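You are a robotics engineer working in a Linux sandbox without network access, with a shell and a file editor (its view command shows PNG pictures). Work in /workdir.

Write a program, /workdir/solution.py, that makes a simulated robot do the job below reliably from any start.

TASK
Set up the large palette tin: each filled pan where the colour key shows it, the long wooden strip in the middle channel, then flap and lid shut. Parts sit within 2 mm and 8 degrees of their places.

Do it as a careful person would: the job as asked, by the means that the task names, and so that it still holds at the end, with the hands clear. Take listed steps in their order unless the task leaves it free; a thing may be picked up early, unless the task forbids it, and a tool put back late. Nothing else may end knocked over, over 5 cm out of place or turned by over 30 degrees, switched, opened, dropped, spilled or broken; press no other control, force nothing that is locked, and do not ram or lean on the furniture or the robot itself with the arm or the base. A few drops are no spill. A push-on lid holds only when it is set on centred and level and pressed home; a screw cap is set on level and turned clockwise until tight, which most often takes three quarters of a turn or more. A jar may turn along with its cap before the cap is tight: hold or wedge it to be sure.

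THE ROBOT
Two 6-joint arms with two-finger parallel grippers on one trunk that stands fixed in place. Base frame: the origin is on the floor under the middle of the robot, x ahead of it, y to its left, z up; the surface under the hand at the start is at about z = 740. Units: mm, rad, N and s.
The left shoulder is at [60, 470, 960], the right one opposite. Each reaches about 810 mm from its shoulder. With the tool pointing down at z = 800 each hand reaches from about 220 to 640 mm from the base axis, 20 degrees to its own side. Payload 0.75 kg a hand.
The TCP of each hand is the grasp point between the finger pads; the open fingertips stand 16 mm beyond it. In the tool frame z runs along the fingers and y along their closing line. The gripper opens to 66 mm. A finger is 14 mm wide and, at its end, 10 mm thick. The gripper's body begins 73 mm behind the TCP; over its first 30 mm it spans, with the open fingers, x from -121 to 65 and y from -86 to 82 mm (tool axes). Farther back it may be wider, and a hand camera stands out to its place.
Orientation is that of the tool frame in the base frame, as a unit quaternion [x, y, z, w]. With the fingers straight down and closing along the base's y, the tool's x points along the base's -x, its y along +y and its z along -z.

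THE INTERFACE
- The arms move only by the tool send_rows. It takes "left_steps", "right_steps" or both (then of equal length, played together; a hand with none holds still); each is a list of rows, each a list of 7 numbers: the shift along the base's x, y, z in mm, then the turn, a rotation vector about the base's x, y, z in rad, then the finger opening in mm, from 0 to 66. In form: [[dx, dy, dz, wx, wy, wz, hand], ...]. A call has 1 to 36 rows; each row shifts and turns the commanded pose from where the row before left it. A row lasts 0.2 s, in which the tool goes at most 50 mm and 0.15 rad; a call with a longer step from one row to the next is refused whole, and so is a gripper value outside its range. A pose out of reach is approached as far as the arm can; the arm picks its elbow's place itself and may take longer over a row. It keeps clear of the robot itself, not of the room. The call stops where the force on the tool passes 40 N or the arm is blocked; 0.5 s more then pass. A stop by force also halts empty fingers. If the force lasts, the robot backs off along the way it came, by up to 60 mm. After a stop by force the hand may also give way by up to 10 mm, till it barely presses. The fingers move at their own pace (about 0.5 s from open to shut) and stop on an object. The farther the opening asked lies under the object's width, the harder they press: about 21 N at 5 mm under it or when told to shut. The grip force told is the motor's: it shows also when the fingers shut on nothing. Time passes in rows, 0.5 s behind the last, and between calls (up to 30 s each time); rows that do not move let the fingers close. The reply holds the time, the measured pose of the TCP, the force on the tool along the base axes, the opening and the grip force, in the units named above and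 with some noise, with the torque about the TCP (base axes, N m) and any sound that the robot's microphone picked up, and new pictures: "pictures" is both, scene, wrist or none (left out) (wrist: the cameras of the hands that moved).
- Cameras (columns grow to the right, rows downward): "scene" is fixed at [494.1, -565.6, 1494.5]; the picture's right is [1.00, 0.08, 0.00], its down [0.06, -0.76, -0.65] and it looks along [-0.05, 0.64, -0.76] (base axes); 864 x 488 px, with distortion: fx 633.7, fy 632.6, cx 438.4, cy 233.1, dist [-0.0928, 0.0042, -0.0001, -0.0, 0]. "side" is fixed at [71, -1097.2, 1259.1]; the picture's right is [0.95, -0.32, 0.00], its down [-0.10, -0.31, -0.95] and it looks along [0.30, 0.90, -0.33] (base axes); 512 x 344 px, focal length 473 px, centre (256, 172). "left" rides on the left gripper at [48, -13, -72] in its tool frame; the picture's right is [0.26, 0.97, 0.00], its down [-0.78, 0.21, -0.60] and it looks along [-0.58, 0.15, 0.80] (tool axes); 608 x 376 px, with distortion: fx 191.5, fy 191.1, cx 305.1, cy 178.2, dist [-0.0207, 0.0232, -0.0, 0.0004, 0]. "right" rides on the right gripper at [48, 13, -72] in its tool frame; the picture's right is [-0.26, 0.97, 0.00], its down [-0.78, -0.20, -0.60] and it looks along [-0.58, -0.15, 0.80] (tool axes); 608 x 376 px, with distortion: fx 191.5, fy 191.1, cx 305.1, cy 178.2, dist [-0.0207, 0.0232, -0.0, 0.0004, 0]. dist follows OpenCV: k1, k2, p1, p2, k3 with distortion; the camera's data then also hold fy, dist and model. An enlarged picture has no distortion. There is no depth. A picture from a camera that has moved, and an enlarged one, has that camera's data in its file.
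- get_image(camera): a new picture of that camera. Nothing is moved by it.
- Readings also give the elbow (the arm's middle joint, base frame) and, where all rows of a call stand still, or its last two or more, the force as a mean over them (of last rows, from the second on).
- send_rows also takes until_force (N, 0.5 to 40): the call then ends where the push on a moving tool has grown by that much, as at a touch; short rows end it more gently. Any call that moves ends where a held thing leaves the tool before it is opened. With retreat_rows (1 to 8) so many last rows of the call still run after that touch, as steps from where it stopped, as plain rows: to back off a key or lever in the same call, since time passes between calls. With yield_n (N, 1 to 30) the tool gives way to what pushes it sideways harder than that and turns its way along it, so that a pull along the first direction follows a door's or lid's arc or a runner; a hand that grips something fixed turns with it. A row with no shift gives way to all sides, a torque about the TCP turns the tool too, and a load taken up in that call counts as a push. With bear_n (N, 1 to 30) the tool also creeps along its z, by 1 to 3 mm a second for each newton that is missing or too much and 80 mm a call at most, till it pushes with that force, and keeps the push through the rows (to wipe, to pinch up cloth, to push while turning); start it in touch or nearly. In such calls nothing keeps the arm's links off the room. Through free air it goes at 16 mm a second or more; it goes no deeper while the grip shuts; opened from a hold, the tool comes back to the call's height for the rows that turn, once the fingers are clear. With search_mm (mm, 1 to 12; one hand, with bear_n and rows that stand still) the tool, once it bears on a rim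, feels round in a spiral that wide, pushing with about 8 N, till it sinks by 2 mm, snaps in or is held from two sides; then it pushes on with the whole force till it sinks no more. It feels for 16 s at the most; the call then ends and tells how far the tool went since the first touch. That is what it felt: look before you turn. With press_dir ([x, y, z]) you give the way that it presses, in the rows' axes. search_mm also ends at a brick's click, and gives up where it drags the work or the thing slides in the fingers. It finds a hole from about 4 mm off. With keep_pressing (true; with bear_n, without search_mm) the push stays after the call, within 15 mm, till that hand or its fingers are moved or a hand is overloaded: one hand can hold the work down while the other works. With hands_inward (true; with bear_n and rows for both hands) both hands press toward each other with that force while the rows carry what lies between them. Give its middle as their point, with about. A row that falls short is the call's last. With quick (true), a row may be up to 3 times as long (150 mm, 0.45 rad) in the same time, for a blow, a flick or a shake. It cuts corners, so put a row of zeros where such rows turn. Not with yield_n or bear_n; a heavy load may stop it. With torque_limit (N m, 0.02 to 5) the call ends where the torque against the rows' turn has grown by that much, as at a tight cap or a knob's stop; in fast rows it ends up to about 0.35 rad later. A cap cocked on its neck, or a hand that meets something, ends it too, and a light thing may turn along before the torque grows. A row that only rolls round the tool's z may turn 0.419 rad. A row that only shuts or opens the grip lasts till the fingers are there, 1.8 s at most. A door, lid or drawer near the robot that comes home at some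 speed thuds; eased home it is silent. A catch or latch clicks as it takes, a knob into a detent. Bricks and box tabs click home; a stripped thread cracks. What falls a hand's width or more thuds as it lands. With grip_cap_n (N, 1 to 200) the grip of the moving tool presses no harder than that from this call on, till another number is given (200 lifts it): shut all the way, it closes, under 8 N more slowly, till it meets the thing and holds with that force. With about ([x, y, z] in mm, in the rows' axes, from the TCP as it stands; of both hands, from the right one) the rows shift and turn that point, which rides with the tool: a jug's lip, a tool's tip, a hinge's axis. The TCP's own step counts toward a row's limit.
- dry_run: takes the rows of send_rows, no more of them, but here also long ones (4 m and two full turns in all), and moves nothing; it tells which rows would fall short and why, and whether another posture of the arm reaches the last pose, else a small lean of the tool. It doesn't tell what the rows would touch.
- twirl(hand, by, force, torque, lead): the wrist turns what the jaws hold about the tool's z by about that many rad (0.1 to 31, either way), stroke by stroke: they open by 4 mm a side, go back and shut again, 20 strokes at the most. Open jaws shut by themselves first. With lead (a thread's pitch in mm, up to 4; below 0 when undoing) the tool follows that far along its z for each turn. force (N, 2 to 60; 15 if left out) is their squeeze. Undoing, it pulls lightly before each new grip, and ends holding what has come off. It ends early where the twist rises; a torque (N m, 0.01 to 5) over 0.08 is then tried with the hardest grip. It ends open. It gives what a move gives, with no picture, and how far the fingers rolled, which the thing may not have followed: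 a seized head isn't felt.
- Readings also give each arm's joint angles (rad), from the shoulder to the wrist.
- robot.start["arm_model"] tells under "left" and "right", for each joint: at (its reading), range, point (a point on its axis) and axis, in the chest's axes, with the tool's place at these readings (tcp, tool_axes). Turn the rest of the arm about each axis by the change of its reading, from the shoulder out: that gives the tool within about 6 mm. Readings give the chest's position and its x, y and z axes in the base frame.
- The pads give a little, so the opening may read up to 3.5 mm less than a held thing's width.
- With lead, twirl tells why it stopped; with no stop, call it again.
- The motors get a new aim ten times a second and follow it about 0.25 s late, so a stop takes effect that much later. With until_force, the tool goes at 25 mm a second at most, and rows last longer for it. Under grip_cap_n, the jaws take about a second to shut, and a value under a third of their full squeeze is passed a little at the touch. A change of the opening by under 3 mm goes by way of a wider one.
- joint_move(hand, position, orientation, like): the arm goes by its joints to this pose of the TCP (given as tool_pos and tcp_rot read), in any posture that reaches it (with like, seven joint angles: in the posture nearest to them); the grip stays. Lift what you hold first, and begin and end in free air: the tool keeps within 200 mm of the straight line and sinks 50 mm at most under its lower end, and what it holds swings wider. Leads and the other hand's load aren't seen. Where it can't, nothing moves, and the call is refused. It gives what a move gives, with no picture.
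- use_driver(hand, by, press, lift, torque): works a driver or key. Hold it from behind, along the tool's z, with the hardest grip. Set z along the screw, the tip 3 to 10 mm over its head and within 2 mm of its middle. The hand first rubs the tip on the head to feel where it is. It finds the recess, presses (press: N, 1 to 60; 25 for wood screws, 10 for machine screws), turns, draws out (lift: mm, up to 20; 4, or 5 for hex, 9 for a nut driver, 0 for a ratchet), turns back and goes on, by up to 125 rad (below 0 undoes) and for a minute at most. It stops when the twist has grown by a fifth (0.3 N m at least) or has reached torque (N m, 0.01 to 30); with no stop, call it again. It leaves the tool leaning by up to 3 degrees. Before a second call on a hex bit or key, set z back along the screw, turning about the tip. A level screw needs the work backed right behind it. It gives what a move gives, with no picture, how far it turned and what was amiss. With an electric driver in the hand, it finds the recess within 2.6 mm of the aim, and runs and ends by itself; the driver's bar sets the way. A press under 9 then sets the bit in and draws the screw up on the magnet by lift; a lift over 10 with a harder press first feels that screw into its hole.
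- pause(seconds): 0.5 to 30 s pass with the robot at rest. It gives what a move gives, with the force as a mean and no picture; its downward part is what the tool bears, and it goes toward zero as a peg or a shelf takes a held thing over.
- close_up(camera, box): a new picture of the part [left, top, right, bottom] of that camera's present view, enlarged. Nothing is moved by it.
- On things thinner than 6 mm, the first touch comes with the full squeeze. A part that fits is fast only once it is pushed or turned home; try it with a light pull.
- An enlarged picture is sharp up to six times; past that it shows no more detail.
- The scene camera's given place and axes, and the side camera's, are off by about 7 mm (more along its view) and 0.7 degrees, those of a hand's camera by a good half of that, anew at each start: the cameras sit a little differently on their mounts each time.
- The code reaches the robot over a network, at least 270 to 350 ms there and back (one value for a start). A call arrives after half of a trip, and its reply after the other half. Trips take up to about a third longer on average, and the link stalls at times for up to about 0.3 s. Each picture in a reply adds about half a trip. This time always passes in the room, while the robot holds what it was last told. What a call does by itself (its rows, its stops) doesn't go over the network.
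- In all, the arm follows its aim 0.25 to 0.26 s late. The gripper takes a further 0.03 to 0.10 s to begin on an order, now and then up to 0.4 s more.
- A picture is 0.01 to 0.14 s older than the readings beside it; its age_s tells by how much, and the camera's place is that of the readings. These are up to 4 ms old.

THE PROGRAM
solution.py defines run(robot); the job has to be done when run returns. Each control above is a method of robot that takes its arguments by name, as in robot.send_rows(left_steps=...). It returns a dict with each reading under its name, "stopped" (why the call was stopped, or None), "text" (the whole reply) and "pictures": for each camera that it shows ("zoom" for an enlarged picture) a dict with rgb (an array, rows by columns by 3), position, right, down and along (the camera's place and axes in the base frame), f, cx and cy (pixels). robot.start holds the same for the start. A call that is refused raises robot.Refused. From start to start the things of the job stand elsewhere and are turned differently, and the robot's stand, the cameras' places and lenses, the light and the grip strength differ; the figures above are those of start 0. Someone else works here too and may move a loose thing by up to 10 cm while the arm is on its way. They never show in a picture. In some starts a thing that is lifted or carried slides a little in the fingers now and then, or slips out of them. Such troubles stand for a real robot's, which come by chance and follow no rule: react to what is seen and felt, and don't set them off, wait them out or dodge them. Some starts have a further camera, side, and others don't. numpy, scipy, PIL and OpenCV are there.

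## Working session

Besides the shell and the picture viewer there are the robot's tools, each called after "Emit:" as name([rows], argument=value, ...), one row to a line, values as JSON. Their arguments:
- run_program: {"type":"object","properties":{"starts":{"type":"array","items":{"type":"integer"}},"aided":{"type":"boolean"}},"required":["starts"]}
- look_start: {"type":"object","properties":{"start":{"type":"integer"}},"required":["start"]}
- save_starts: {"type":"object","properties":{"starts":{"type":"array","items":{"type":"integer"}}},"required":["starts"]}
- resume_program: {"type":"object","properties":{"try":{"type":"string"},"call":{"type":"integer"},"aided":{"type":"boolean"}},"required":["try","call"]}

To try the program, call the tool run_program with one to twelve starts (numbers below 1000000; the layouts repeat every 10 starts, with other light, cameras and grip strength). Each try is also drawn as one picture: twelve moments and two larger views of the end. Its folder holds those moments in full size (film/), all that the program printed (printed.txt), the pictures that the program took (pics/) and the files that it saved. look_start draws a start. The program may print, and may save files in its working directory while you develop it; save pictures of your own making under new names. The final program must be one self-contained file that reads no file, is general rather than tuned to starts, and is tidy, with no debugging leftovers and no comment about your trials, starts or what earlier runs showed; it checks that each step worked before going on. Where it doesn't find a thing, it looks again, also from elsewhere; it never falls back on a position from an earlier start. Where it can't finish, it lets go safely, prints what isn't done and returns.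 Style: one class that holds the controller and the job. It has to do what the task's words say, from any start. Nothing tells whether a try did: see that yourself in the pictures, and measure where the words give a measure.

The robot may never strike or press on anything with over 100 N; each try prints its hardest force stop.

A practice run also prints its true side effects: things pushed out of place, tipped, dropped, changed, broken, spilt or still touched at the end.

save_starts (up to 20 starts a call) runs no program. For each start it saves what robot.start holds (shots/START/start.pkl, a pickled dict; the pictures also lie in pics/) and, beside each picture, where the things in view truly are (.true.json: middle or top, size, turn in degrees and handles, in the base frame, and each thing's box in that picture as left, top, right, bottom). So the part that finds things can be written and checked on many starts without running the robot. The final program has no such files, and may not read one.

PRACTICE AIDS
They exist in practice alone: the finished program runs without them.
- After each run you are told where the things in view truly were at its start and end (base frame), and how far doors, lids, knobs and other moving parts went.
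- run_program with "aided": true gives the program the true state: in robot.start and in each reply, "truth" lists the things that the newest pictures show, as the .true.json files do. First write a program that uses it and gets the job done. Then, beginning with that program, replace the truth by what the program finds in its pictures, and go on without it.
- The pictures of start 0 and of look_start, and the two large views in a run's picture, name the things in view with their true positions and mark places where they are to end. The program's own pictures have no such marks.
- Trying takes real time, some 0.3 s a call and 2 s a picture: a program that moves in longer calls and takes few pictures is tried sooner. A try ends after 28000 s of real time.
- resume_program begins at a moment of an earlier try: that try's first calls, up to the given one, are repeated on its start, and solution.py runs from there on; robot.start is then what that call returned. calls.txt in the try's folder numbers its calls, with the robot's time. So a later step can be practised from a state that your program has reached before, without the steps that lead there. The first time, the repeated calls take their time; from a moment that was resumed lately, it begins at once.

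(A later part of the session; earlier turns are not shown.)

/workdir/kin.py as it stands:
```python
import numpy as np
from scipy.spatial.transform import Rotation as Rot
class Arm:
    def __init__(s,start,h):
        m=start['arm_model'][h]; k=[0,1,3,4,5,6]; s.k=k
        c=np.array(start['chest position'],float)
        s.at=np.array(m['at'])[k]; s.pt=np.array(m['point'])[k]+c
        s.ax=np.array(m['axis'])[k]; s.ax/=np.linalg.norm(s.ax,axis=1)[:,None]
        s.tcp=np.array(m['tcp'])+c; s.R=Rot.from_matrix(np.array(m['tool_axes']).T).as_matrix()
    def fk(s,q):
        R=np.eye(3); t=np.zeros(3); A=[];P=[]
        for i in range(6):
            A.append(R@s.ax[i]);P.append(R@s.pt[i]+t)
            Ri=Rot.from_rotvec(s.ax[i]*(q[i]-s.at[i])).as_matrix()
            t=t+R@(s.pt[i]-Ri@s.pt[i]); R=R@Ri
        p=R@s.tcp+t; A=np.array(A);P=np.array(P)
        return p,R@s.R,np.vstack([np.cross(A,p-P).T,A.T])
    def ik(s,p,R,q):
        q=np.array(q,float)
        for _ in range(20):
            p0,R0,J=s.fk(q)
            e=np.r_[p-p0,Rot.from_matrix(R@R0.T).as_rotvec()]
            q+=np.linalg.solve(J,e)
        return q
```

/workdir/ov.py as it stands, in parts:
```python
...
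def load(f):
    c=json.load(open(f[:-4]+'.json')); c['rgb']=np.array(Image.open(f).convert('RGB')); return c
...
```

```bash
cd /workdir
python3 - <<'EOF'
import pickle
from kin import *
np.set_printoptions(suppress=True,precision=4,linewidth=160)
for s in (0,3):
  st=pickle.load(open(f'shots/{s}/start.pkl','rb'))
  print(st['chest position'],st['chest axes'])
  for h in ('left','right'):
    A=Arm(st,h)
    q=np.zeros(6)
    R=np.eye(3); t=np.zeros(3)
    for i in range(6):
        print(h,i,R@A.ax[i],R@A.pt[i]+t)
        Ri=Rot.from_rotvec(A.ax[i]*(q[i]-A.at[i])).as_matrix()
        t=t+R@(A.pt[i]-Ri@A.pt[i]); R=R@Ri
    print(A.fk(q)[0],A.fk(q)[1].round(3).tolist())
    p=st['pictures'][h]; Rt=A.fk(A.at)[1]
    print('cam',Rt.T@(p['position']-st[h+'_tool_pos']),(Rt.T@np.c_[p['right'],p['down'],p['along']]).T.round(4).tolist(),p['f'],p['cx'],p['cy'])
EOF
python3 - <<'EOF'
import pickle
for s in range(20):
  st=pickle.load(open(f'/workdir/shots/{s}/start.pkl','rb')); p=st['pictures']['right']
  print(s,st['left_tool_pos'],st['right_tool_pos'],p['f'],p['cx'],p['cy'],p['rgb'].shape,list(st['pictures']))
EOF
```

```text
[-0.1, -0.1, 959.9] [[1.0, 0.0004, 0.0], [-0.0004, 1.0, 0.0], [0.0, 0.0, 1.0]]
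left 0 [ 0.  0. -1.] [ 59.9 469.9 911.8]
left 1 [-0.  1.  0.] [ 59.9 469.9 959.9]
left 2 [-0.  1. -0.] [ 119.4271  469.8903 1259.9302]
left 3 [-0. -0. -1.] [ 119.4545  469.878  1459.9515]
left 4 [-0.  1. -0.] [ 119.5179  469.9028 1559.9226]
left 5 [ 0.      0.0001 -1.    ] [ 119.4677  469.846  1664.6486]
[ 119.323   469.8343 1759.6708] [[1.0, 0.001, -0.001], [-0.001, 1.0, -0.0], [0.001, 0.0, 1.0]]
cam [ 48.2867 -13.5775 -72.1475] [[0.2565, 0.9666, 0.0002], [-0.776, 0.206, -0.5961], [-0.5762, 0.1528, 0.8029]] 191.5 305.1 178.2
right 0 [0. 0. 1.] [  59.9 -470.1  911.9]
right 1 [-0.  1.  0.] [  59.9 -470.1  959.9]
right 2 [-0.  1. -0.] [ 119.4099 -470.0794 1259.8729]
right 3 [-0.  0.  1.] [ 119.3817 -470.0618 1459.9152]
right 4 [-0.  1. -0.] [ 119.4175 -470.0531 1559.935 ]
right 5 [0.     0.0001 1.    ] [ 119.4992 -470.0815 1664.6551]
[ 119.364  -470.0798 1759.6702] [[1.0, -0.001, -0.001], [0.001, 1.0, 0.0], [0.001, -0.0, 1.0]]
cam [ 48.9142  13.0662 -72.2247] [[-0.2554, 0.9669, 0.0006], [-0.7763, -0.2047, -0.5963], [-0.5763, -0.1528, 0.8028]] 191.5 305.1 178.2
[-0.0, -0.0, 960.1] [[1.0, 0.0004, 0.0], [-0.0004, 1.0, 0.0], [0.0, 0.0, 1.0]]
left 0 [ 0.  0. -1.] [ 60.  470.  912.1]
left 1 [-0.0001  1.      0.    ] [ 60.  470.  960.1]
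left 2 [-0.0001  1.     -0.    ] [ 119.5759  470.0468 1260.088 ]
left 3 [ 0.  0. -1.] [ 119.5722  469.9947 1460.0859]
left 4 [-0.  1. -0.] [ 119.5704  469.9686 1560.0849]
left 5 [-0.0001  0.     -1.    ] [ 119.58    470.0221 1664.8133]
[ 119.5772  470.0344 1759.8393] [[1.0, 0.001, -0.001], [-0.001, 1.0, -0.0], [0.001, 0.0, 1.0]]
cam [ 48.462  -12.4496 -72.2164] [[0.2571, 0.9663, 0.0015], [-0.775, 0.2071, -0.5971], [-0.5773, 0.1523, 0.8022]] 191.5 305.1 178.2
right 0 [0. 0. 1.] [  60.  -470.   912.1]
right 1 [0. 1. 0.] [  60.  -470.   960.1]
right 2 [ 0.  1. -0.] [ 119.5153 -470.0023 1260.1279]
right 3 [ 0. -0.  1.] [ 119.5227 -469.9894 1460.2162]
right 4 [-0.0001  1.     -0.0001] [ 119.5987 -470.0254 1560.1358]
right 5 [-0.  0.  1.] [ 119.6042 -470.013  1664.8597]
[ 119.4979 -469.9986 1759.8791] [[1.0, -0.001, -0.001], [0.001, 1.0, -0.0], [0.001, 0.0, 1.0]]
cam [ 47.689   12.8324 -72.4696] [[-0.2552, 0.9669, 0.0012], [-0.7753, -0.2039, -0.5978], [-0.5777, -0.1535, 0.8016]] 191.5 305.1 178.2
0 [329.4, 128.1, 1034.3] [306.1, -177.9, 1062.0] 191.5 305.1 178.2 (376, 608, 3) ['scene', 'right', 'left', 'side']
1 [325.4, 139.1, 1045.6] [372.6, -187.5, 991.5] 191.5 305.1 178.2 (376, 608, 3) ['scene', 'right', 'left', 'side']
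2 [347.9, 62.5, 1029.6] [389.8, -327.0, 974.3] 191.5 305.1 178.2 (376, 608, 3) ['scene', 'right', 'left', 'side']
3 [350.3, 40.1, 1010.9] [406.2, -289.3, 998.5] 191.5 305.1 178.2 (376, 608, 3) ['scene', 'right', 'left', 'side']
4 [337.1, 105.0, 989.3] [369.6, -194.2, 1009.2] 191.5 305.1 178.2 (376, 608, 3) ['scene', 'right', 'left', 'side']
5 [324.4, 140.9, 989.0] [376.8, -178.8, 1001.4] 191.5 305.1 178.2 (376, 608, 3) ['scene', 'right', 'left', 'side']
6 [356.6, 218.6, 1052.1] [276.5, -83.1, 1042.9] 191.5 305.1 178.2 (376, 608, 3) ['scene', 'right', 'left', 'side']
7 [405.6, 290.2, 1036.7] [345.5, -66.1, 991.1] 191.5 305.1 178.2 (376, 608, 3) ['scene', 'right', 'left', 'side']
8 [334.4, 112.0, 973.9] [309.7, -170.5, 1062.2] 191.5 305.1 178.2 (376, 608, 3) ['scene', 'right', 'left', 'side']
9 [324.3, 139.9, 1006.3] [320.7, -146.9, 1048.7] 191.5 305.1 178.2 (376, 608, 3) ['scene', 'right', 'left', 'side']
10 [342.3, 84.7, 974.5] [376.4, -180.4, 991.3] 191.5 305.1 178.2 (376, 608, 3) ['scene', 'right', 'left', 'side']
11 [413.1, 226.6, 985.3] [371.9, -189.1, 988.6] 191.5 305.1 178.2 (376, 608, 3) ['scene', 'right', 'left', 'side']
12 [284.0, 55.9, 1058.8] [396.9, -262.5, 1002.4] 191.5 305.1 178.2 (376, 608, 3) ['scene', 'right', 'left', 'side']
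13 [340.3, 95.5, 1010.9] [346.0, -285.4, 1044.0] 191.5 305.1 178.2 (376, 608, 3) ['scene', 'right', 'left', 'side']
14 [341.5, 90.6, 1007.8] [484.3, -350.0, 967.3] 191.5 305.1 178.2 (376, 608, 3) ['scene', 'right', 'left', 'side']
15 [267.3, 112.5, 1067.4] [379.8, -171.5, 976.1] 191.5 305.1 178.2 (376, 608, 3) ['scene', 'right', 'left', 'side']
16 [309.4, 172.9, 1065.4] [339.2, -96.4, 1030.5] 191.5 305.1 178.2 (376, 608, 3) ['scene', 'right', 'left', 'side']
17 [479.0, 333.4, 971.0] [281.7, -61.0, 1028.2] 191.5 305.1 178.2 (376, 608, 3) ['scene', 'right', 'left', 'side']
18 [276.6, 84.7, 1059.7] [359.6, -212.3, 999.7] 191.5 305.1 178.2 (376, 608, 3) ['scene', 'right', 'left', 'side']
19 [324.0, 141.5, 1040.4] [327.7, -129.0, 1022.6] 191.5 305.1 178.2 (376, 608, 3) ['scene', 'right', 'left', 'side']
```

```bash
mkdir -p /workdir/src /workdir/data && cd /workdir && cat > src/p1_geom.py <<'EOF'
import cv2
import numpy as np
from scipy import ndimage
from scipy.optimize import least_squares, linear_sum_assignment

HANDS = ("left", "right")
UP = np.array([0.0, 0.0, 1.0])

# Arm: elbow seen from the shoulder at zero angles, forearm, wrist to TCP (mm).
UPPER_ARM, FOREARM, HAND = (59.55, 300.0), 300.0, 199.8
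JOINT_MIN = np.array([-3.0, -1.75, 0.62, -2.9, 0.25, -2.95])
JOINT_MAX = np.array([3.0, 1.15, 2.9, 2.9, 2.1, 2.95])


def rot(vector):
    """Rotation matrix of a rotation vector."""
    return cv2.Rodrigues(np.asarray(vector, float))[0]


def rotvec(matrix):
    """Rotation vector of a rotation matrix."""
    m = matrix[:3, :3]
    v = 0.5 * np.array([m[2, 1] - m[1, 2], m[0, 2] - m[2, 0], m[1, 0] - m[0, 1]])
    sine, cosine = np.linalg.norm(v), 0.5 * (np.trace(m) - 1)
    if cosine < -0.99:
        return cv2.Rodrigues(np.ascontiguousarray(m))[0].ravel()
    return v if sine < 1e-9 else v * np.arctan2(sine, cosine) / sine


def ry(a):
    c, s = np.cos(a), np.sin(a)
    return np.array([[c, 0, s], [0, 1, 0], [-s, 0, c]])


def rz(a):
    c, s = np.cos(a), np.sin(a)
    return np.array([[c, -s, 0], [s, c, 0], [0, 0, 1]])


def pose(rotation=np.eye(3), position=(0, 0, 0)):
    t = np.eye(4)
    t[:3, :3], t[:3, 3] = rotation, position
    return t


def flat_pose(x, y, z, yaw):
    return pose(rz(yaw), (x, y, z))


def yaw_of(t):
    return np.arctan2(t[1, 0] - t[0, 1], t[0, 0] + t[1, 1])


def inverse(t):
    return pose(t[:3, :3].T, -t[:3, :3].T @ t[:3, 3])


def apply(t, points):
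    return np.asarray(points, float) @ t[:3, :3].T + t[:3, 3]


def shifted(t, shift):
    return pose(t[:3, :3], t[:3, 3] + shift)


def nudged(t, step):
    """The pose shifted by step[:3] and turned about its own origin by step[3:]."""
    return pose(rot(step[3:]) @ t[:3, :3], t[:3, 3] + step[:3])


def difference(a, b):
    """The step that nudges pose b to pose a."""
    return np.r_[a[:3, 3] - b[:3, 3], rotvec(a[:3, :3] @ b[:3, :3].T)]


def unit(v):
    return np.asarray(v, float) / np.linalg.norm(v)


def wrap(angle, period=2 * np.pi):
    return (angle + period / 2) % period - period / 2


def arm_frames(shoulder, q):
    """The TCP's pose, and a point on each joint's axis and its direction."""
    waist = rz(q[0])
    upper = waist @ ry(q[1])
    elbow = shoulder + upper @ (UPPER_ARM[0], 0, UPPER_ARM[1])
    fore = upper @ ry(q[2])
    wrist = elbow + fore[:, 2] * FOREARM
    rolled = fore @ rz(q[3])
    tool = rolled @ ry(q[4]) @ rz(q[5])
    points = np.array([shoulder, shoulder, elbow, wrist, wrist, wrist])
    axes = np.array([UP, waist[:, 1], waist[:, 1], fore[:, 2], rolled[:, 1], tool[:, 2]])
    return pose(tool, wrist + tool[:, 2] * HAND), points, axes


def forward(shoulder, q):
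    return arm_frames(shoulder, q)[0]


def joints_for(shoulder, t):
    """Joint angles (elbow up, wrist unflipped) for a TCP pose; the arm is stretched if it is too far."""
    w = t[:3, 3] - t[:3, 2] * HAND - shoulder
    upper, bend = np.hypot(*UPPER_ARM), np.arctan2(*UPPER_ARM)
    span = np.linalg.norm(w)
    elbow = np.arccos(np.clip((span ** 2 - upper ** 2 - FOREARM ** 2) / (2 * upper * FOREARM), -1, 1))
    q0 = np.arctan2(w[1], w[0])
    q1 = (np.arctan2(np.hypot(w[0], w[1]), w[2]) - bend
          - np.arctan2(FOREARM * np.sin(elbow), upper + FOREARM * np.cos(elbow)))
    m = (rz(q0) @ ry(q1 + elbow + bend)).T @ t[:3, :3]
    return np.array([q0, q1, elbow + bend, np.arctan2(m[1, 2], m[0, 2]),
                     np.arccos(np.clip(m[2, 2], -1, 1)), np.arctan2(m[2, 1], -m[2, 0])])


def in_range(q):
    return bool(np.all(q >= JOINT_MIN) and np.all(q <= JOINT_MAX))


def tool_axes(heading, lean):
    """Tool pointing down with its camera facing the heading, the fingertips leaning that way too."""
    return rz(heading) @ ry(np.pi - lean)

EOF
cat > an3.py <<'EOF'
import pickle,sys
exec(open('src/p1_geom.py').read())
np.set_printoptions(suppress=True,precision=4,linewidth=160)
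M=[]
for run in ('003','006','011'):
    L=pickle.load(open(f'runs/{run}_start0/log.pkl','rb')); last=None
    S=np.array([59.9,-470.1,959.9])
    for d in L:
        if d['tag']=='go': last=d
        elif d['tag']=='zoom':
            p=d['pics']['zoom']
            q=np.array(last['right_joint angles'])[[0,1,3,4,5,6]]; T=forward(S,q); e=T[:3,3]-last['right_tool_pos']; T[:3,3]=last['right_tool_pos']
            Cm=inverse(T)@pose(np.c_[p['right'],p['down'],p['along']],p['position'])
            if np.linalg.norm(Cm[:3,3])<100: M.append(Cm); print(e.round(1),Cm[:3,3].round(1),np.abs(joints_for(S,forward(S,q))-q).max()<1e-9,end=' | ')
print();print(np.median(M,0),rotvec(np.median(M,0)))
EOF
python3 an3.py | tail -c 900
```

```text
  13.  -73.3] True | [-0.3 -0.1 -0.3] [ 47.9  13.1 -73.4] True | [ 0.3 -0.2 -0.2] [ 49.1  13.  -72.2] True | [-0.1 -0.1 -0.5] [ 48.8  13.2 -72. ] True | [-0.  -0.1 -0.3] [ 48.8  13.2 -72.3] True | [0.1 0.1 0.1] [ 48.7  13.2 -72.4] True | [-0.1 -0.3 -0.2] [ 49.1  13.  -72.4] True | [-0.3 -0.3 -0.3] [ 48.8  13.3 -72.3] True | [-0.5 -0.1 -0.6] [ 48.9  13.4 -72.2] True | [-0.2  0.4  0.2] [ 48.5  12.3 -72.1] True | [ 0.5 -0.2  0.2] [ 48.3  12.5 -71.8] True | [0.4 0.2 0. ] [ 48.5  12.4 -72.3] True | [-0.4  0.4 -0.2] [ 48.1  12.4 -72. ] True | [-0.1 -0.4 -0.6] [ 48.2  11.9 -72.2] True | [-0.3 -0.2 -0.5] [ 48.6  12.4 -72.5] True | [-0.2  0.4  0.2] [ 48.7  12.6 -72.3] True | [0.6 0.1 0.4] [ 48.8  12.4 -72.4] True | 
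[[ -0.2574  -0.775   -0.577   48.6793]
 [  0.9663  -0.2066  -0.1532  12.9833]
 [ -0.0001  -0.5973   0.8021 -72.3194]
 [  0.       0.       0.       1.    ]] [-0.449  -0.5832  1.7604]
```

```bash
cd /workdir; ls; ls runs; cat src/p1_geom.py
```

```text
an1.py
an2.py
an3.py
base.py
data
e.py
fit0.py
kin.py
mont.py
my
ov.py
pics
runs
shots
solution.py
src
start0
002_start0
003_start0
004_start0
005_start0
006_start0
007_start0
008_start0
009_start0
010_start0
011_start0
import cv2
import numpy as np
from scipy import ndimage
from scipy.optimize import least_squares, linear_sum_assignment

HANDS = ("left", "right")
UP = np.array([0.0, 0.0, 1.0])

# Arm: elbow seen from the shoulder at zero angles, forearm, wrist to TCP (mm).
UPPER_ARM, FOREARM, HAND = (59.55, 300.0), 300.0, 199.8
JOINT_MIN = np.array([-3.0, -1.75, 0.62, -2.9, 0.25, -2.95])
JOINT_MAX = np.array([3.0, 1.15, 2.9, 2.9, 2.1, 2.95])


def rot(vector):
    """Rotation matrix of a rotation vector."""
    return cv2.Rodrigues(np.asarray(vector, float))[0]


def rotvec(matrix):
    """Rotation vector of a rotation matrix."""
    m = matrix[:3, :3]
    v = 0.5 * np.array([m[2, 1] - m[1, 2], m[0, 2] - m[2, 0], m[1, 0] - m[0, 1]])
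    sine, cosine = np.linalg.norm(v), 0.5 * (np.trace(m) - 1)
    if cosine < -0.99:
        return cv2.Rodrigues(np.ascontiguousarray(m))[0].ravel()
    return v if sine < 1e-9 else v * np.arctan2(sine, cosine) / sine


def ry(a):
    c, s = np.cos(a), np.sin(a)
    return np.array([[c, 0, s], [0, 1, 0], [-s, 0, c]])


def rz(a):
    c, s = np.cos(a), np.sin(a)
    return np.array([[c, -s, 0], [s, c, 0], [0, 0, 1]])


def pose(rotation=np.eye(3), position=(0, 0, 0)):
    t = np.eye(4)
    t[:3, :3], t[:3, 3] = rotation, position
    return t


def flat_pose(x, y, z, yaw):
    return pose(rz(yaw), (x, y, z))


def yaw_of(t):
    return np.arctan2(t[1, 0] - t[0, 1], t[0, 0] + t[1, 1])


def inverse(t):
    return pose(t[:3, :3].T, -t[:3, :3].T @ t[:3, 3])


def apply(t, points):
    return np.asarray(points, float) @ t[:3, :3].T + t[:3, 3]


def shifted(t, shift):
    return pose(t[:3, :3], t[:3, 3] + shift)


def nudged(t, step):
    """The pose shifted by step[:3] and turned about its own origin by step[3:]."""
    return pose(rot(step[3:]) @ t[:3, :3], t[:3, 3] + step[:3])


def difference(a, b):
    """The step that nudges pose b to pose a."""
    return np.r_[a[:3, 3] - b[:3, 3], rotvec(a[:3, :3] @ b[:3, :3].T)]


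def unit(v):
    return np.asarray(v, float) / np.linalg.norm(v)


def wrap(angle, period=2 * np.pi):
    return (angle + period / 2) % period - period / 2


def arm_frames(shoulder, q):
    """The TCP's pose, and a point on each joint's axis and its direction."""
    waist = rz(q[0])
    upper = waist @ ry(q[1])
    elbow = shoulder + upper @ (UPPER_ARM[0], 0, UPPER_ARM[1])
    fore = upper @ ry(q[2])
    wrist = elbow + fore[:, 2] * FOREARM
    rolled = fore @ rz(q[3])
    tool = rolled @ ry(q[4]) @ rz(q[5])
    points = np.array([shoulder, shoulder, elbow, wrist, wrist, wrist])
    axes = np.array([UP, waist[:, 1], waist[:, 1], fore[:, 2], rolled[:, 1], tool[:, 2]])
    return pose(tool, wrist + tool[:, 2] * HAND), points, axes


def forward(shoulder, q):
    return arm_frames(shoulder, q)[0]


def joints_for(shoulder, t):
    """Joint angles (elbow up, wrist unflipped) for a TCP pose; the arm is stretched if it is too far."""
    w = t[:3, 3] - t[:3, 2] * HAND - shoulder
    upper, bend = np.hypot(*UPPER_ARM), np.arctan2(*UPPER_ARM)
    span = np.linalg.norm(w)
    elbow = np.arccos(np.clip((span ** 2 - upper ** 2 - FOREARM ** 2) / (2 * upper * FOREARM), -1, 1))
    q0 = np.arctan2(w[1], w[0])
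    q1 = (np.arctan2(np.hypot(w[0], w[1]), w[2]) - bend
          - np.arctan2(FOREARM * np.sin(elbow), upper + FOREARM * np.cos(elbow)))
    m = (rz(q0) @ ry(q1 + elbow + bend)).T @ t[:3, :3]
    return np.array([q0, q1, elbow + bend, np.arctan2(m[1, 2], m[0, 2]),
                     np.arccos(np.clip(m[2, 2], -1, 1)), np.arctan2(m[2, 1], -m[2, 0])])


def in_range(q):
    return bool(np.all(q >= JOINT_MIN) and np.all(q <= JOINT_MAX))


def tool_axes(heading, lean):
    """Tool pointing down with its camera facing the heading, the fingertips leaning that way too."""
    return rz(heading) @ ry(np.pi - lean)
```

```bash
cd /workdir; cat base.py; cat e.py; cat ov.py; cat mont.py; ls shots/0 shots/0/pics; cat shots/0/pics/*right.true.json | head -c 3000
```

```text
import numpy as np, pickle
from scipy.spatial.transform import Rotation as Rot
DOWN=Rot.from_quat([0,1,0,0])
def Rz(a): return Rot.from_euler('z',a,degrees=True)
def Ry(a): return Rot.from_euler('y',a,degrees=True)
def Rx(a): return Rot.from_euler('x',a,degrees=True)
class C:
    def __init__(s,robot):
        s.r=robot; s.last=robot.start; s.log=[]
        s.cmd={h:[np.array(robot.start[h+'_tool_pos'],float),Rot.from_quat(robot.start[h+'_tcp_rot'])] for h in('left','right')}
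        s.g={'left':66,'right':66}
        s.arm={h:Arm(robot.start,h) for h in s.g}
    def q(s,h): return np.array(s.last[h+'_joint angles'])[[0,1,3,4,5,6]]
    def qc(s,h): return s.arm[h].ik(s.cmd[h][0],s.cmd[h][1].as_matrix(),s.q(h))
    def rec(s,tag,r):
        d={k:v for k,v in r.items() if k!='pictures'}
        d['pics']={c:{a:b for a,b in p.items() if a!='rgb'} for c,p in r.get('pictures',{}).items()}
        d['tag']=tag; d['cmd']={h:(c[0].copy(),c[1].as_quat()) for h,c in s.cmd.items()}
        d['qc']={h:s.qc(h) for h in s.g}
        s.log.append(d)
        if 'out of reach' in r['text']: print('OUT OF REACH',tag)
    def qrows(s,h,qs,tag='q',**k):
        rows=[]
        for q in qs:
            p,R,_=s.arm[h].fk(q); R=Rot.from_matrix(R)
            rows.append([*(p-s.cmd[h][0]),*(R*s.cmd[h][1].inv()).as_rotvec(),s.g[h]]); s.cmd[h]=[p,R]
        r=s.r.send_rows(**{h+'_steps':rows},**k); s.last=r; s.rec(tag,r); return r
    def go(s,h,p,R=None,g=None,v=25,hold=0,tag='go',**k):
        p0,R0=s.cmd[h]; R=R0 if R is None else R; p=np.array(p,float)
        if g is not None: s.g[h]=g
        w=(R*R0.inv()).as_rotvec(); d=p-p0
        n=int(max(1,np.ceil(np.linalg.norm(d)/v),np.ceil(np.linalg.norm(w)/0.12)))
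        rows=[[*(d/n),*(w/n),s.g[h]]]*n+[[0]*6+[s.g[h]]]*hold
        r=s.r.send_rows(**{h+'_steps':rows},**k); s.last=r; s.cmd[h]=[p,R]
        s.rec(tag,r)
        e=(Rot.from_quat(r[h+'_tcp_rot'])*R.inv()).as_rotvec()
        print(round(r['time'],1),h,'cmd',p.round(1),'err',(np.array(r[h+'_tool_pos'])-p).round(1),np.degrees(e).round(1),'F',r[h+'_ft_force'],r['stopped'])
        return r
    def zoom(s,c,box):
        r=s.r.close_up(camera=c,box=box); s.rec('zoom',r); return r
    def save(s): pickle.dump(s.log,open('log.pkl','wb'))
def run(robot):
    c=C(robot)
    try: exp(c,robot)
    finally: c.save()
def exp(c,robot):
    h='right'
    c.go('left',[330,260,1034])
    th=np.radians(38); z=np.array([0,np.sin(th),-np.cos(th)])
    def pose(phi,y,g,r=80,sh=0,dz=4):
        # sh: where the flap edge is inside the gap (-1 on lower finger)
        a=np.radians(phi); e=np.array([-np.cos(a),0,np.sin(a)])
        x=e-z*(e@z); x/=np.linalg.norm(x); u=np.cross(z,x)
        R=Rot.from_matrix(np.c_[x,u,z])
        E=np.array([385,y,757])+r*e
        return E-sh*g/2*u+dz*z,R
    def to(p,R,g,it=1,**k):
        r=c.go(h,p+off,R,g=g,hold=1,**k)
        for i in range(it-1):
            off[:]+=0.8*(p-np.array(r[h+'_tool_pos'])); r=c.go(h,p+off,R,hold=1)
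        print('  tip err',(np.array(r[h+'_tool_pos'])-p).round(1),[l for l in r['text'].split('\n') if not l.startswith(('left','chest','right','time'))])
    off=np.zeros(3)
    p,R=pose(0,-133,36,84,-1,-2)
    to(p+[0,-15,60],R,36)
    to(p+[0,-15,15],R,36,2,v=10)
    to(p+[0,-12,0],R,36,2,v=5)
    to(p,R,36,2,v=4)
    for phi in (8,16,24,32,40,50,60,70,80):
        g=36*np.cos(np.radians(phi))**1.5+4; to(*pose(phi,-131,g,78,-1),g,v=6)
    to(*pose(90,-133,8,78),8,3,v=6)
    box=[190,170,310,260]
    c.zoom(h,[150,0,460,192])
    to(*pose(90,-133,66,78),66,1,v=6)
    robot.pause(seconds=3)
    c.zoom(h,[150,0,460,192])
    for phi in (98,106,114,82,74,66):
        to(*pose(90,-133,8,78),8,1,v=6)
        to(*pose(phi,-133,8,78),8,3,v=6)
        to(*pose(phi,-133,66,78),66,1,v=6)
        robot.pause(seconds=3)
        c.zoom(h,[150,0,460,192])
        to(*pose(90,-133,66,78),66,1,v=6)
    to(*pose(90,-133,8,78),8,3,v=6)
    to(*pose(90,-133,30,78),30,1,v=6)
    p,R=pose(90,-133,30,78); to(p-60*z,R,30)
    robot.pause(seconds=10)
import json,cv2,numpy as np,sys
from PIL import Image
def load(f):
    c=json.load(open(f[:-4]+'.json')); c['rgb']=np.array(Image.open(f).convert('RGB')); return c
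def grid(f,out,scale=2,step=50):
    im=cv2.imread(f); im=cv2.resize(im,None,fx=scale,fy=scale,interpolation=cv2.INTER_CUBIC)
    for x in range(0,im.shape[1]//scale,step):
        cv2.line(im,(int((x+.5)*scale),0),(int((x+.5)*scale),8),(0,255,255)); cv2.putText(im,str(x),(x*scale,20),0,.4,(0,255,255))
    for y in range(0,im.shape[0]//scale,step):
        cv2.line(im,(0,int((y+.5)*scale)),(8,int((y+.5)*scale)),(0,255,255)); cv2.putText(im,str(y),(10,y*scale+4),0,.4,(0,255,255))
    cv2.imwrite(out,im)
import sys
from PIL import Image
def mont(out,cols,files,scale=1.0):
    ims=[Image.open(f).convert('RGB') for f in files]
    if scale!=1: ims=[i.resize((int(i.width*scale),int(i.height*scale)),Image.LANCZOS) for i in ims]
    w=max(i.width for i in ims);h=max(i.height for i in ims)
    W=Image.new('RGB',(w*cols,h*((len(ims)+cols-1)//cols)))
    for k,i in enumerate(ims): W.paste(i,((k%cols)*w,(k//cols)*h))
    W.save(out)
if __name__=='__main__':
    mont(sys.argv[1],int(sys.argv[2]),sys.argv[4:],float(sys.argv[3]))
shots/0:
pics
start.pkl

shots/0/pics:
000_left.json
000_left.png
000_left.true.json
000_right.json
000_right.png
000_right.true.json
000_scene.json
000_scene.png
000_scene.true.json
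000_side.json
000_side.png
000_side.true.json
{"time_s": 0.0, "things": [{"name": "large palette tin", "centre": [434.0, -51.0, 748.0], "size": [166.0, 104.0, 16.0], "yaw": -89.0, "tilt": 0, "foot_top_z": [740.0, 756.0], "box": [339, 98, 428, 164]}, {"name": "filled pan", "centre": [250.0, 48.0, 745.0], "size": [19.0, 30.0, 10.0], "yaw": 48.0, "tilt": 0, "foot_top_z": [740.0, 750.0], "box": [433, -17, 465, 18]}, {"name": "filled pan", "centre": [331.0, -127.0, 745.0], "size": [19.0, 30.0, 10.0], "yaw": 157.0, "tilt": 0, "foot_top_z": [740.0, 750.0], "box": [330, 85, 337, 97]}, {"name": "filled pan", "centre": [441.0, 114.0, 745.0], "size": [19.0, 30.0, 10.0], "yaw": -149.0, "tilt": 0, "foot_top_z": [740.0, 750.0], "box": [456, 108, 479, 126]}, {"name": "filled pan", "centre": [284.0, -80.0, 745.0], "size": [19.0, 30.0, 10.0], "yaw": 42.0, "tilt": 0, "foot_top_z": [740.0, 750.0], "box": [352, 44, 371, 62]}, {"name": "filled pan", "centre": [522.0, -162.0, 745.0], "size": [19.0, 30.0, 10.0], "yaw": -85.0, "tilt": 0, "foot_top_z": [740.0, 750.0], "box": [331, 169, 342, 183]}, {"name": "filled pan", "centre": [285.0, -204.0, 745.0], "size": [19.0, 30.0, 10.0], "yaw": 85.0, "tilt": 0, "foot_top_z": [740.0, 750.0], "box": [286, 66, 299, 86]}, {"name": "filled pan", "centre": [269.0, 125.0, 745.0], "size": [19.0, 30.0, 10.0], "yaw": -70.0, "tilt": 0, "foot_top_z": [740.0, 750.0], "box": [494, -25, 522, 14]}, {"name": "filled pan", "centre": [323.0, 79.0, 745.0], "size": [19.0, 30.0, 10.0], "yaw": -160.0, "tilt": 0, "foot_top_z": [740.0, 750.0], "box": [447, 41, 473, 65]}, {"name": "filled pan", "centre": [460.0, -169.0, 745.0], "size": [19.0, 30.0, 10.0], "yaw": -65.0, "tilt": 0, "foot_top_z": [740.0, 750.0], "box": [321, 148, 336, 163]}, {"name": "filled pan", "centre": [433.0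, -227.0, 745.0], "size": [19.0, 30.0, 10.0], "yaw": 94.0, "tilt": 0, "foot_top_z": [740.0, 750.0], "box": [295, 142, 307, 158]}, {"name": "filled pan", "centre": [580.0, -189.0, 745.0], "size": [19.0, 30.0, 10.0], "yaw": 66.0, "tilt": 0, "foot_top_z": [740.0, 750.0], "box": [325, 190, 335, 202]}, {"name": "filled pan", "centre": [380.0, -179.0, 745.0], "size": [19.0, 30.0, 10.0], "yaw": -61.0, "tilt": 0, "foot_top_z": [740.0, 750.0], "box": [308, 114, 325, 131]}, {"name": "filled pan", "centre": [563.0, 106.0, 745.0], "size": [19.0, 30.0, 10.0], "yaw": 106.0, "tilt": 0, "foot_top_z": [740.0, 750.0]}, {"name": "long wooden strip", "centre": [444.0, 67.0, 745.0], "size": [148.0, 15.0, 10.0], "yaw": 3.0, "tilt": 0, "foot_top_z": [740.0, 750.0], "box": [434, 85, 450, 150]}, {"name": "large tin flap", "centre": [337.0, -54.0, 757.0], "handles": [[289.0, -55.0, 756.0]], "moves": "turns", "axis": [0.02, -1.0, 0.0], "pivot": [385.0, -52.0, 757.0], "now": 180.0, "shut_open": [0.0, 180.0], "box": [333, 40, 430, 121]}]}
```

```bash
cd /workdir; ls -la data pics my start0/pics | head -120; python3 mont.py my/m.png 2 1 start0/pics/000_scene.png start0/pics/000_right.png
```

```text
data:
total 8
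drwxr-xr-x 2 agent agent 4096 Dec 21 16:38 .
drwxr-xr-x 9 agent agent 4096 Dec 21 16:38 ..

my:
total 7036
drwxr-xr-x 2 agent agent    4096 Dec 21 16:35 .
drwxr-xr-x 9 agent agent    4096 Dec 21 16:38 ..
-rw-r--r-- 1 agent agent  639782 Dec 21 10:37 a.png
-rw-r--r-- 1 agent agent 2233292 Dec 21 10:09 m0.png
-rw-r--r-- 1 agent agent 2121805 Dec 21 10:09 m1.png
-rw-r--r-- 1 agent agent 2188586 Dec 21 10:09 m2.png

pics:
total 8
drwxr-xr-x 2 agent agent 4096 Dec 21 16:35 .
drwxr-xr-x 9 agent agent 4096 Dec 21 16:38 ..

start0/pics:
total 1416
drwxr-xr-x 2 agent agent   4096 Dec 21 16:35 .
drwxr-xr-x 3 agent agent   4096 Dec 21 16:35 ..
-rw-r--r-- 1 agent agent    271 Jan  1  1970 000_left.json
-rw-r--r-- 1 agent agent 294238 Jan  1  1970 000_left.png
-rw-r--r-- 1 agent agent    275 Jan  1  1970 000_right.json
-rw-r--r-- 1 agent agent 308829 Jan  1  1970 000_right.png
-rw-r--r-- 1 agent agent    273 Jan  1  1970 000_scene.json
-rw-r--r-- 1 agent agent 539752 Jan  1  1970 000_scene.png
-rw-r--r-- 1 agent agent    195 Jan  1  1970 000_side.json
-rw-r--r-- 1 agent agent 274580 Jan  1  1970 000_side.png
```

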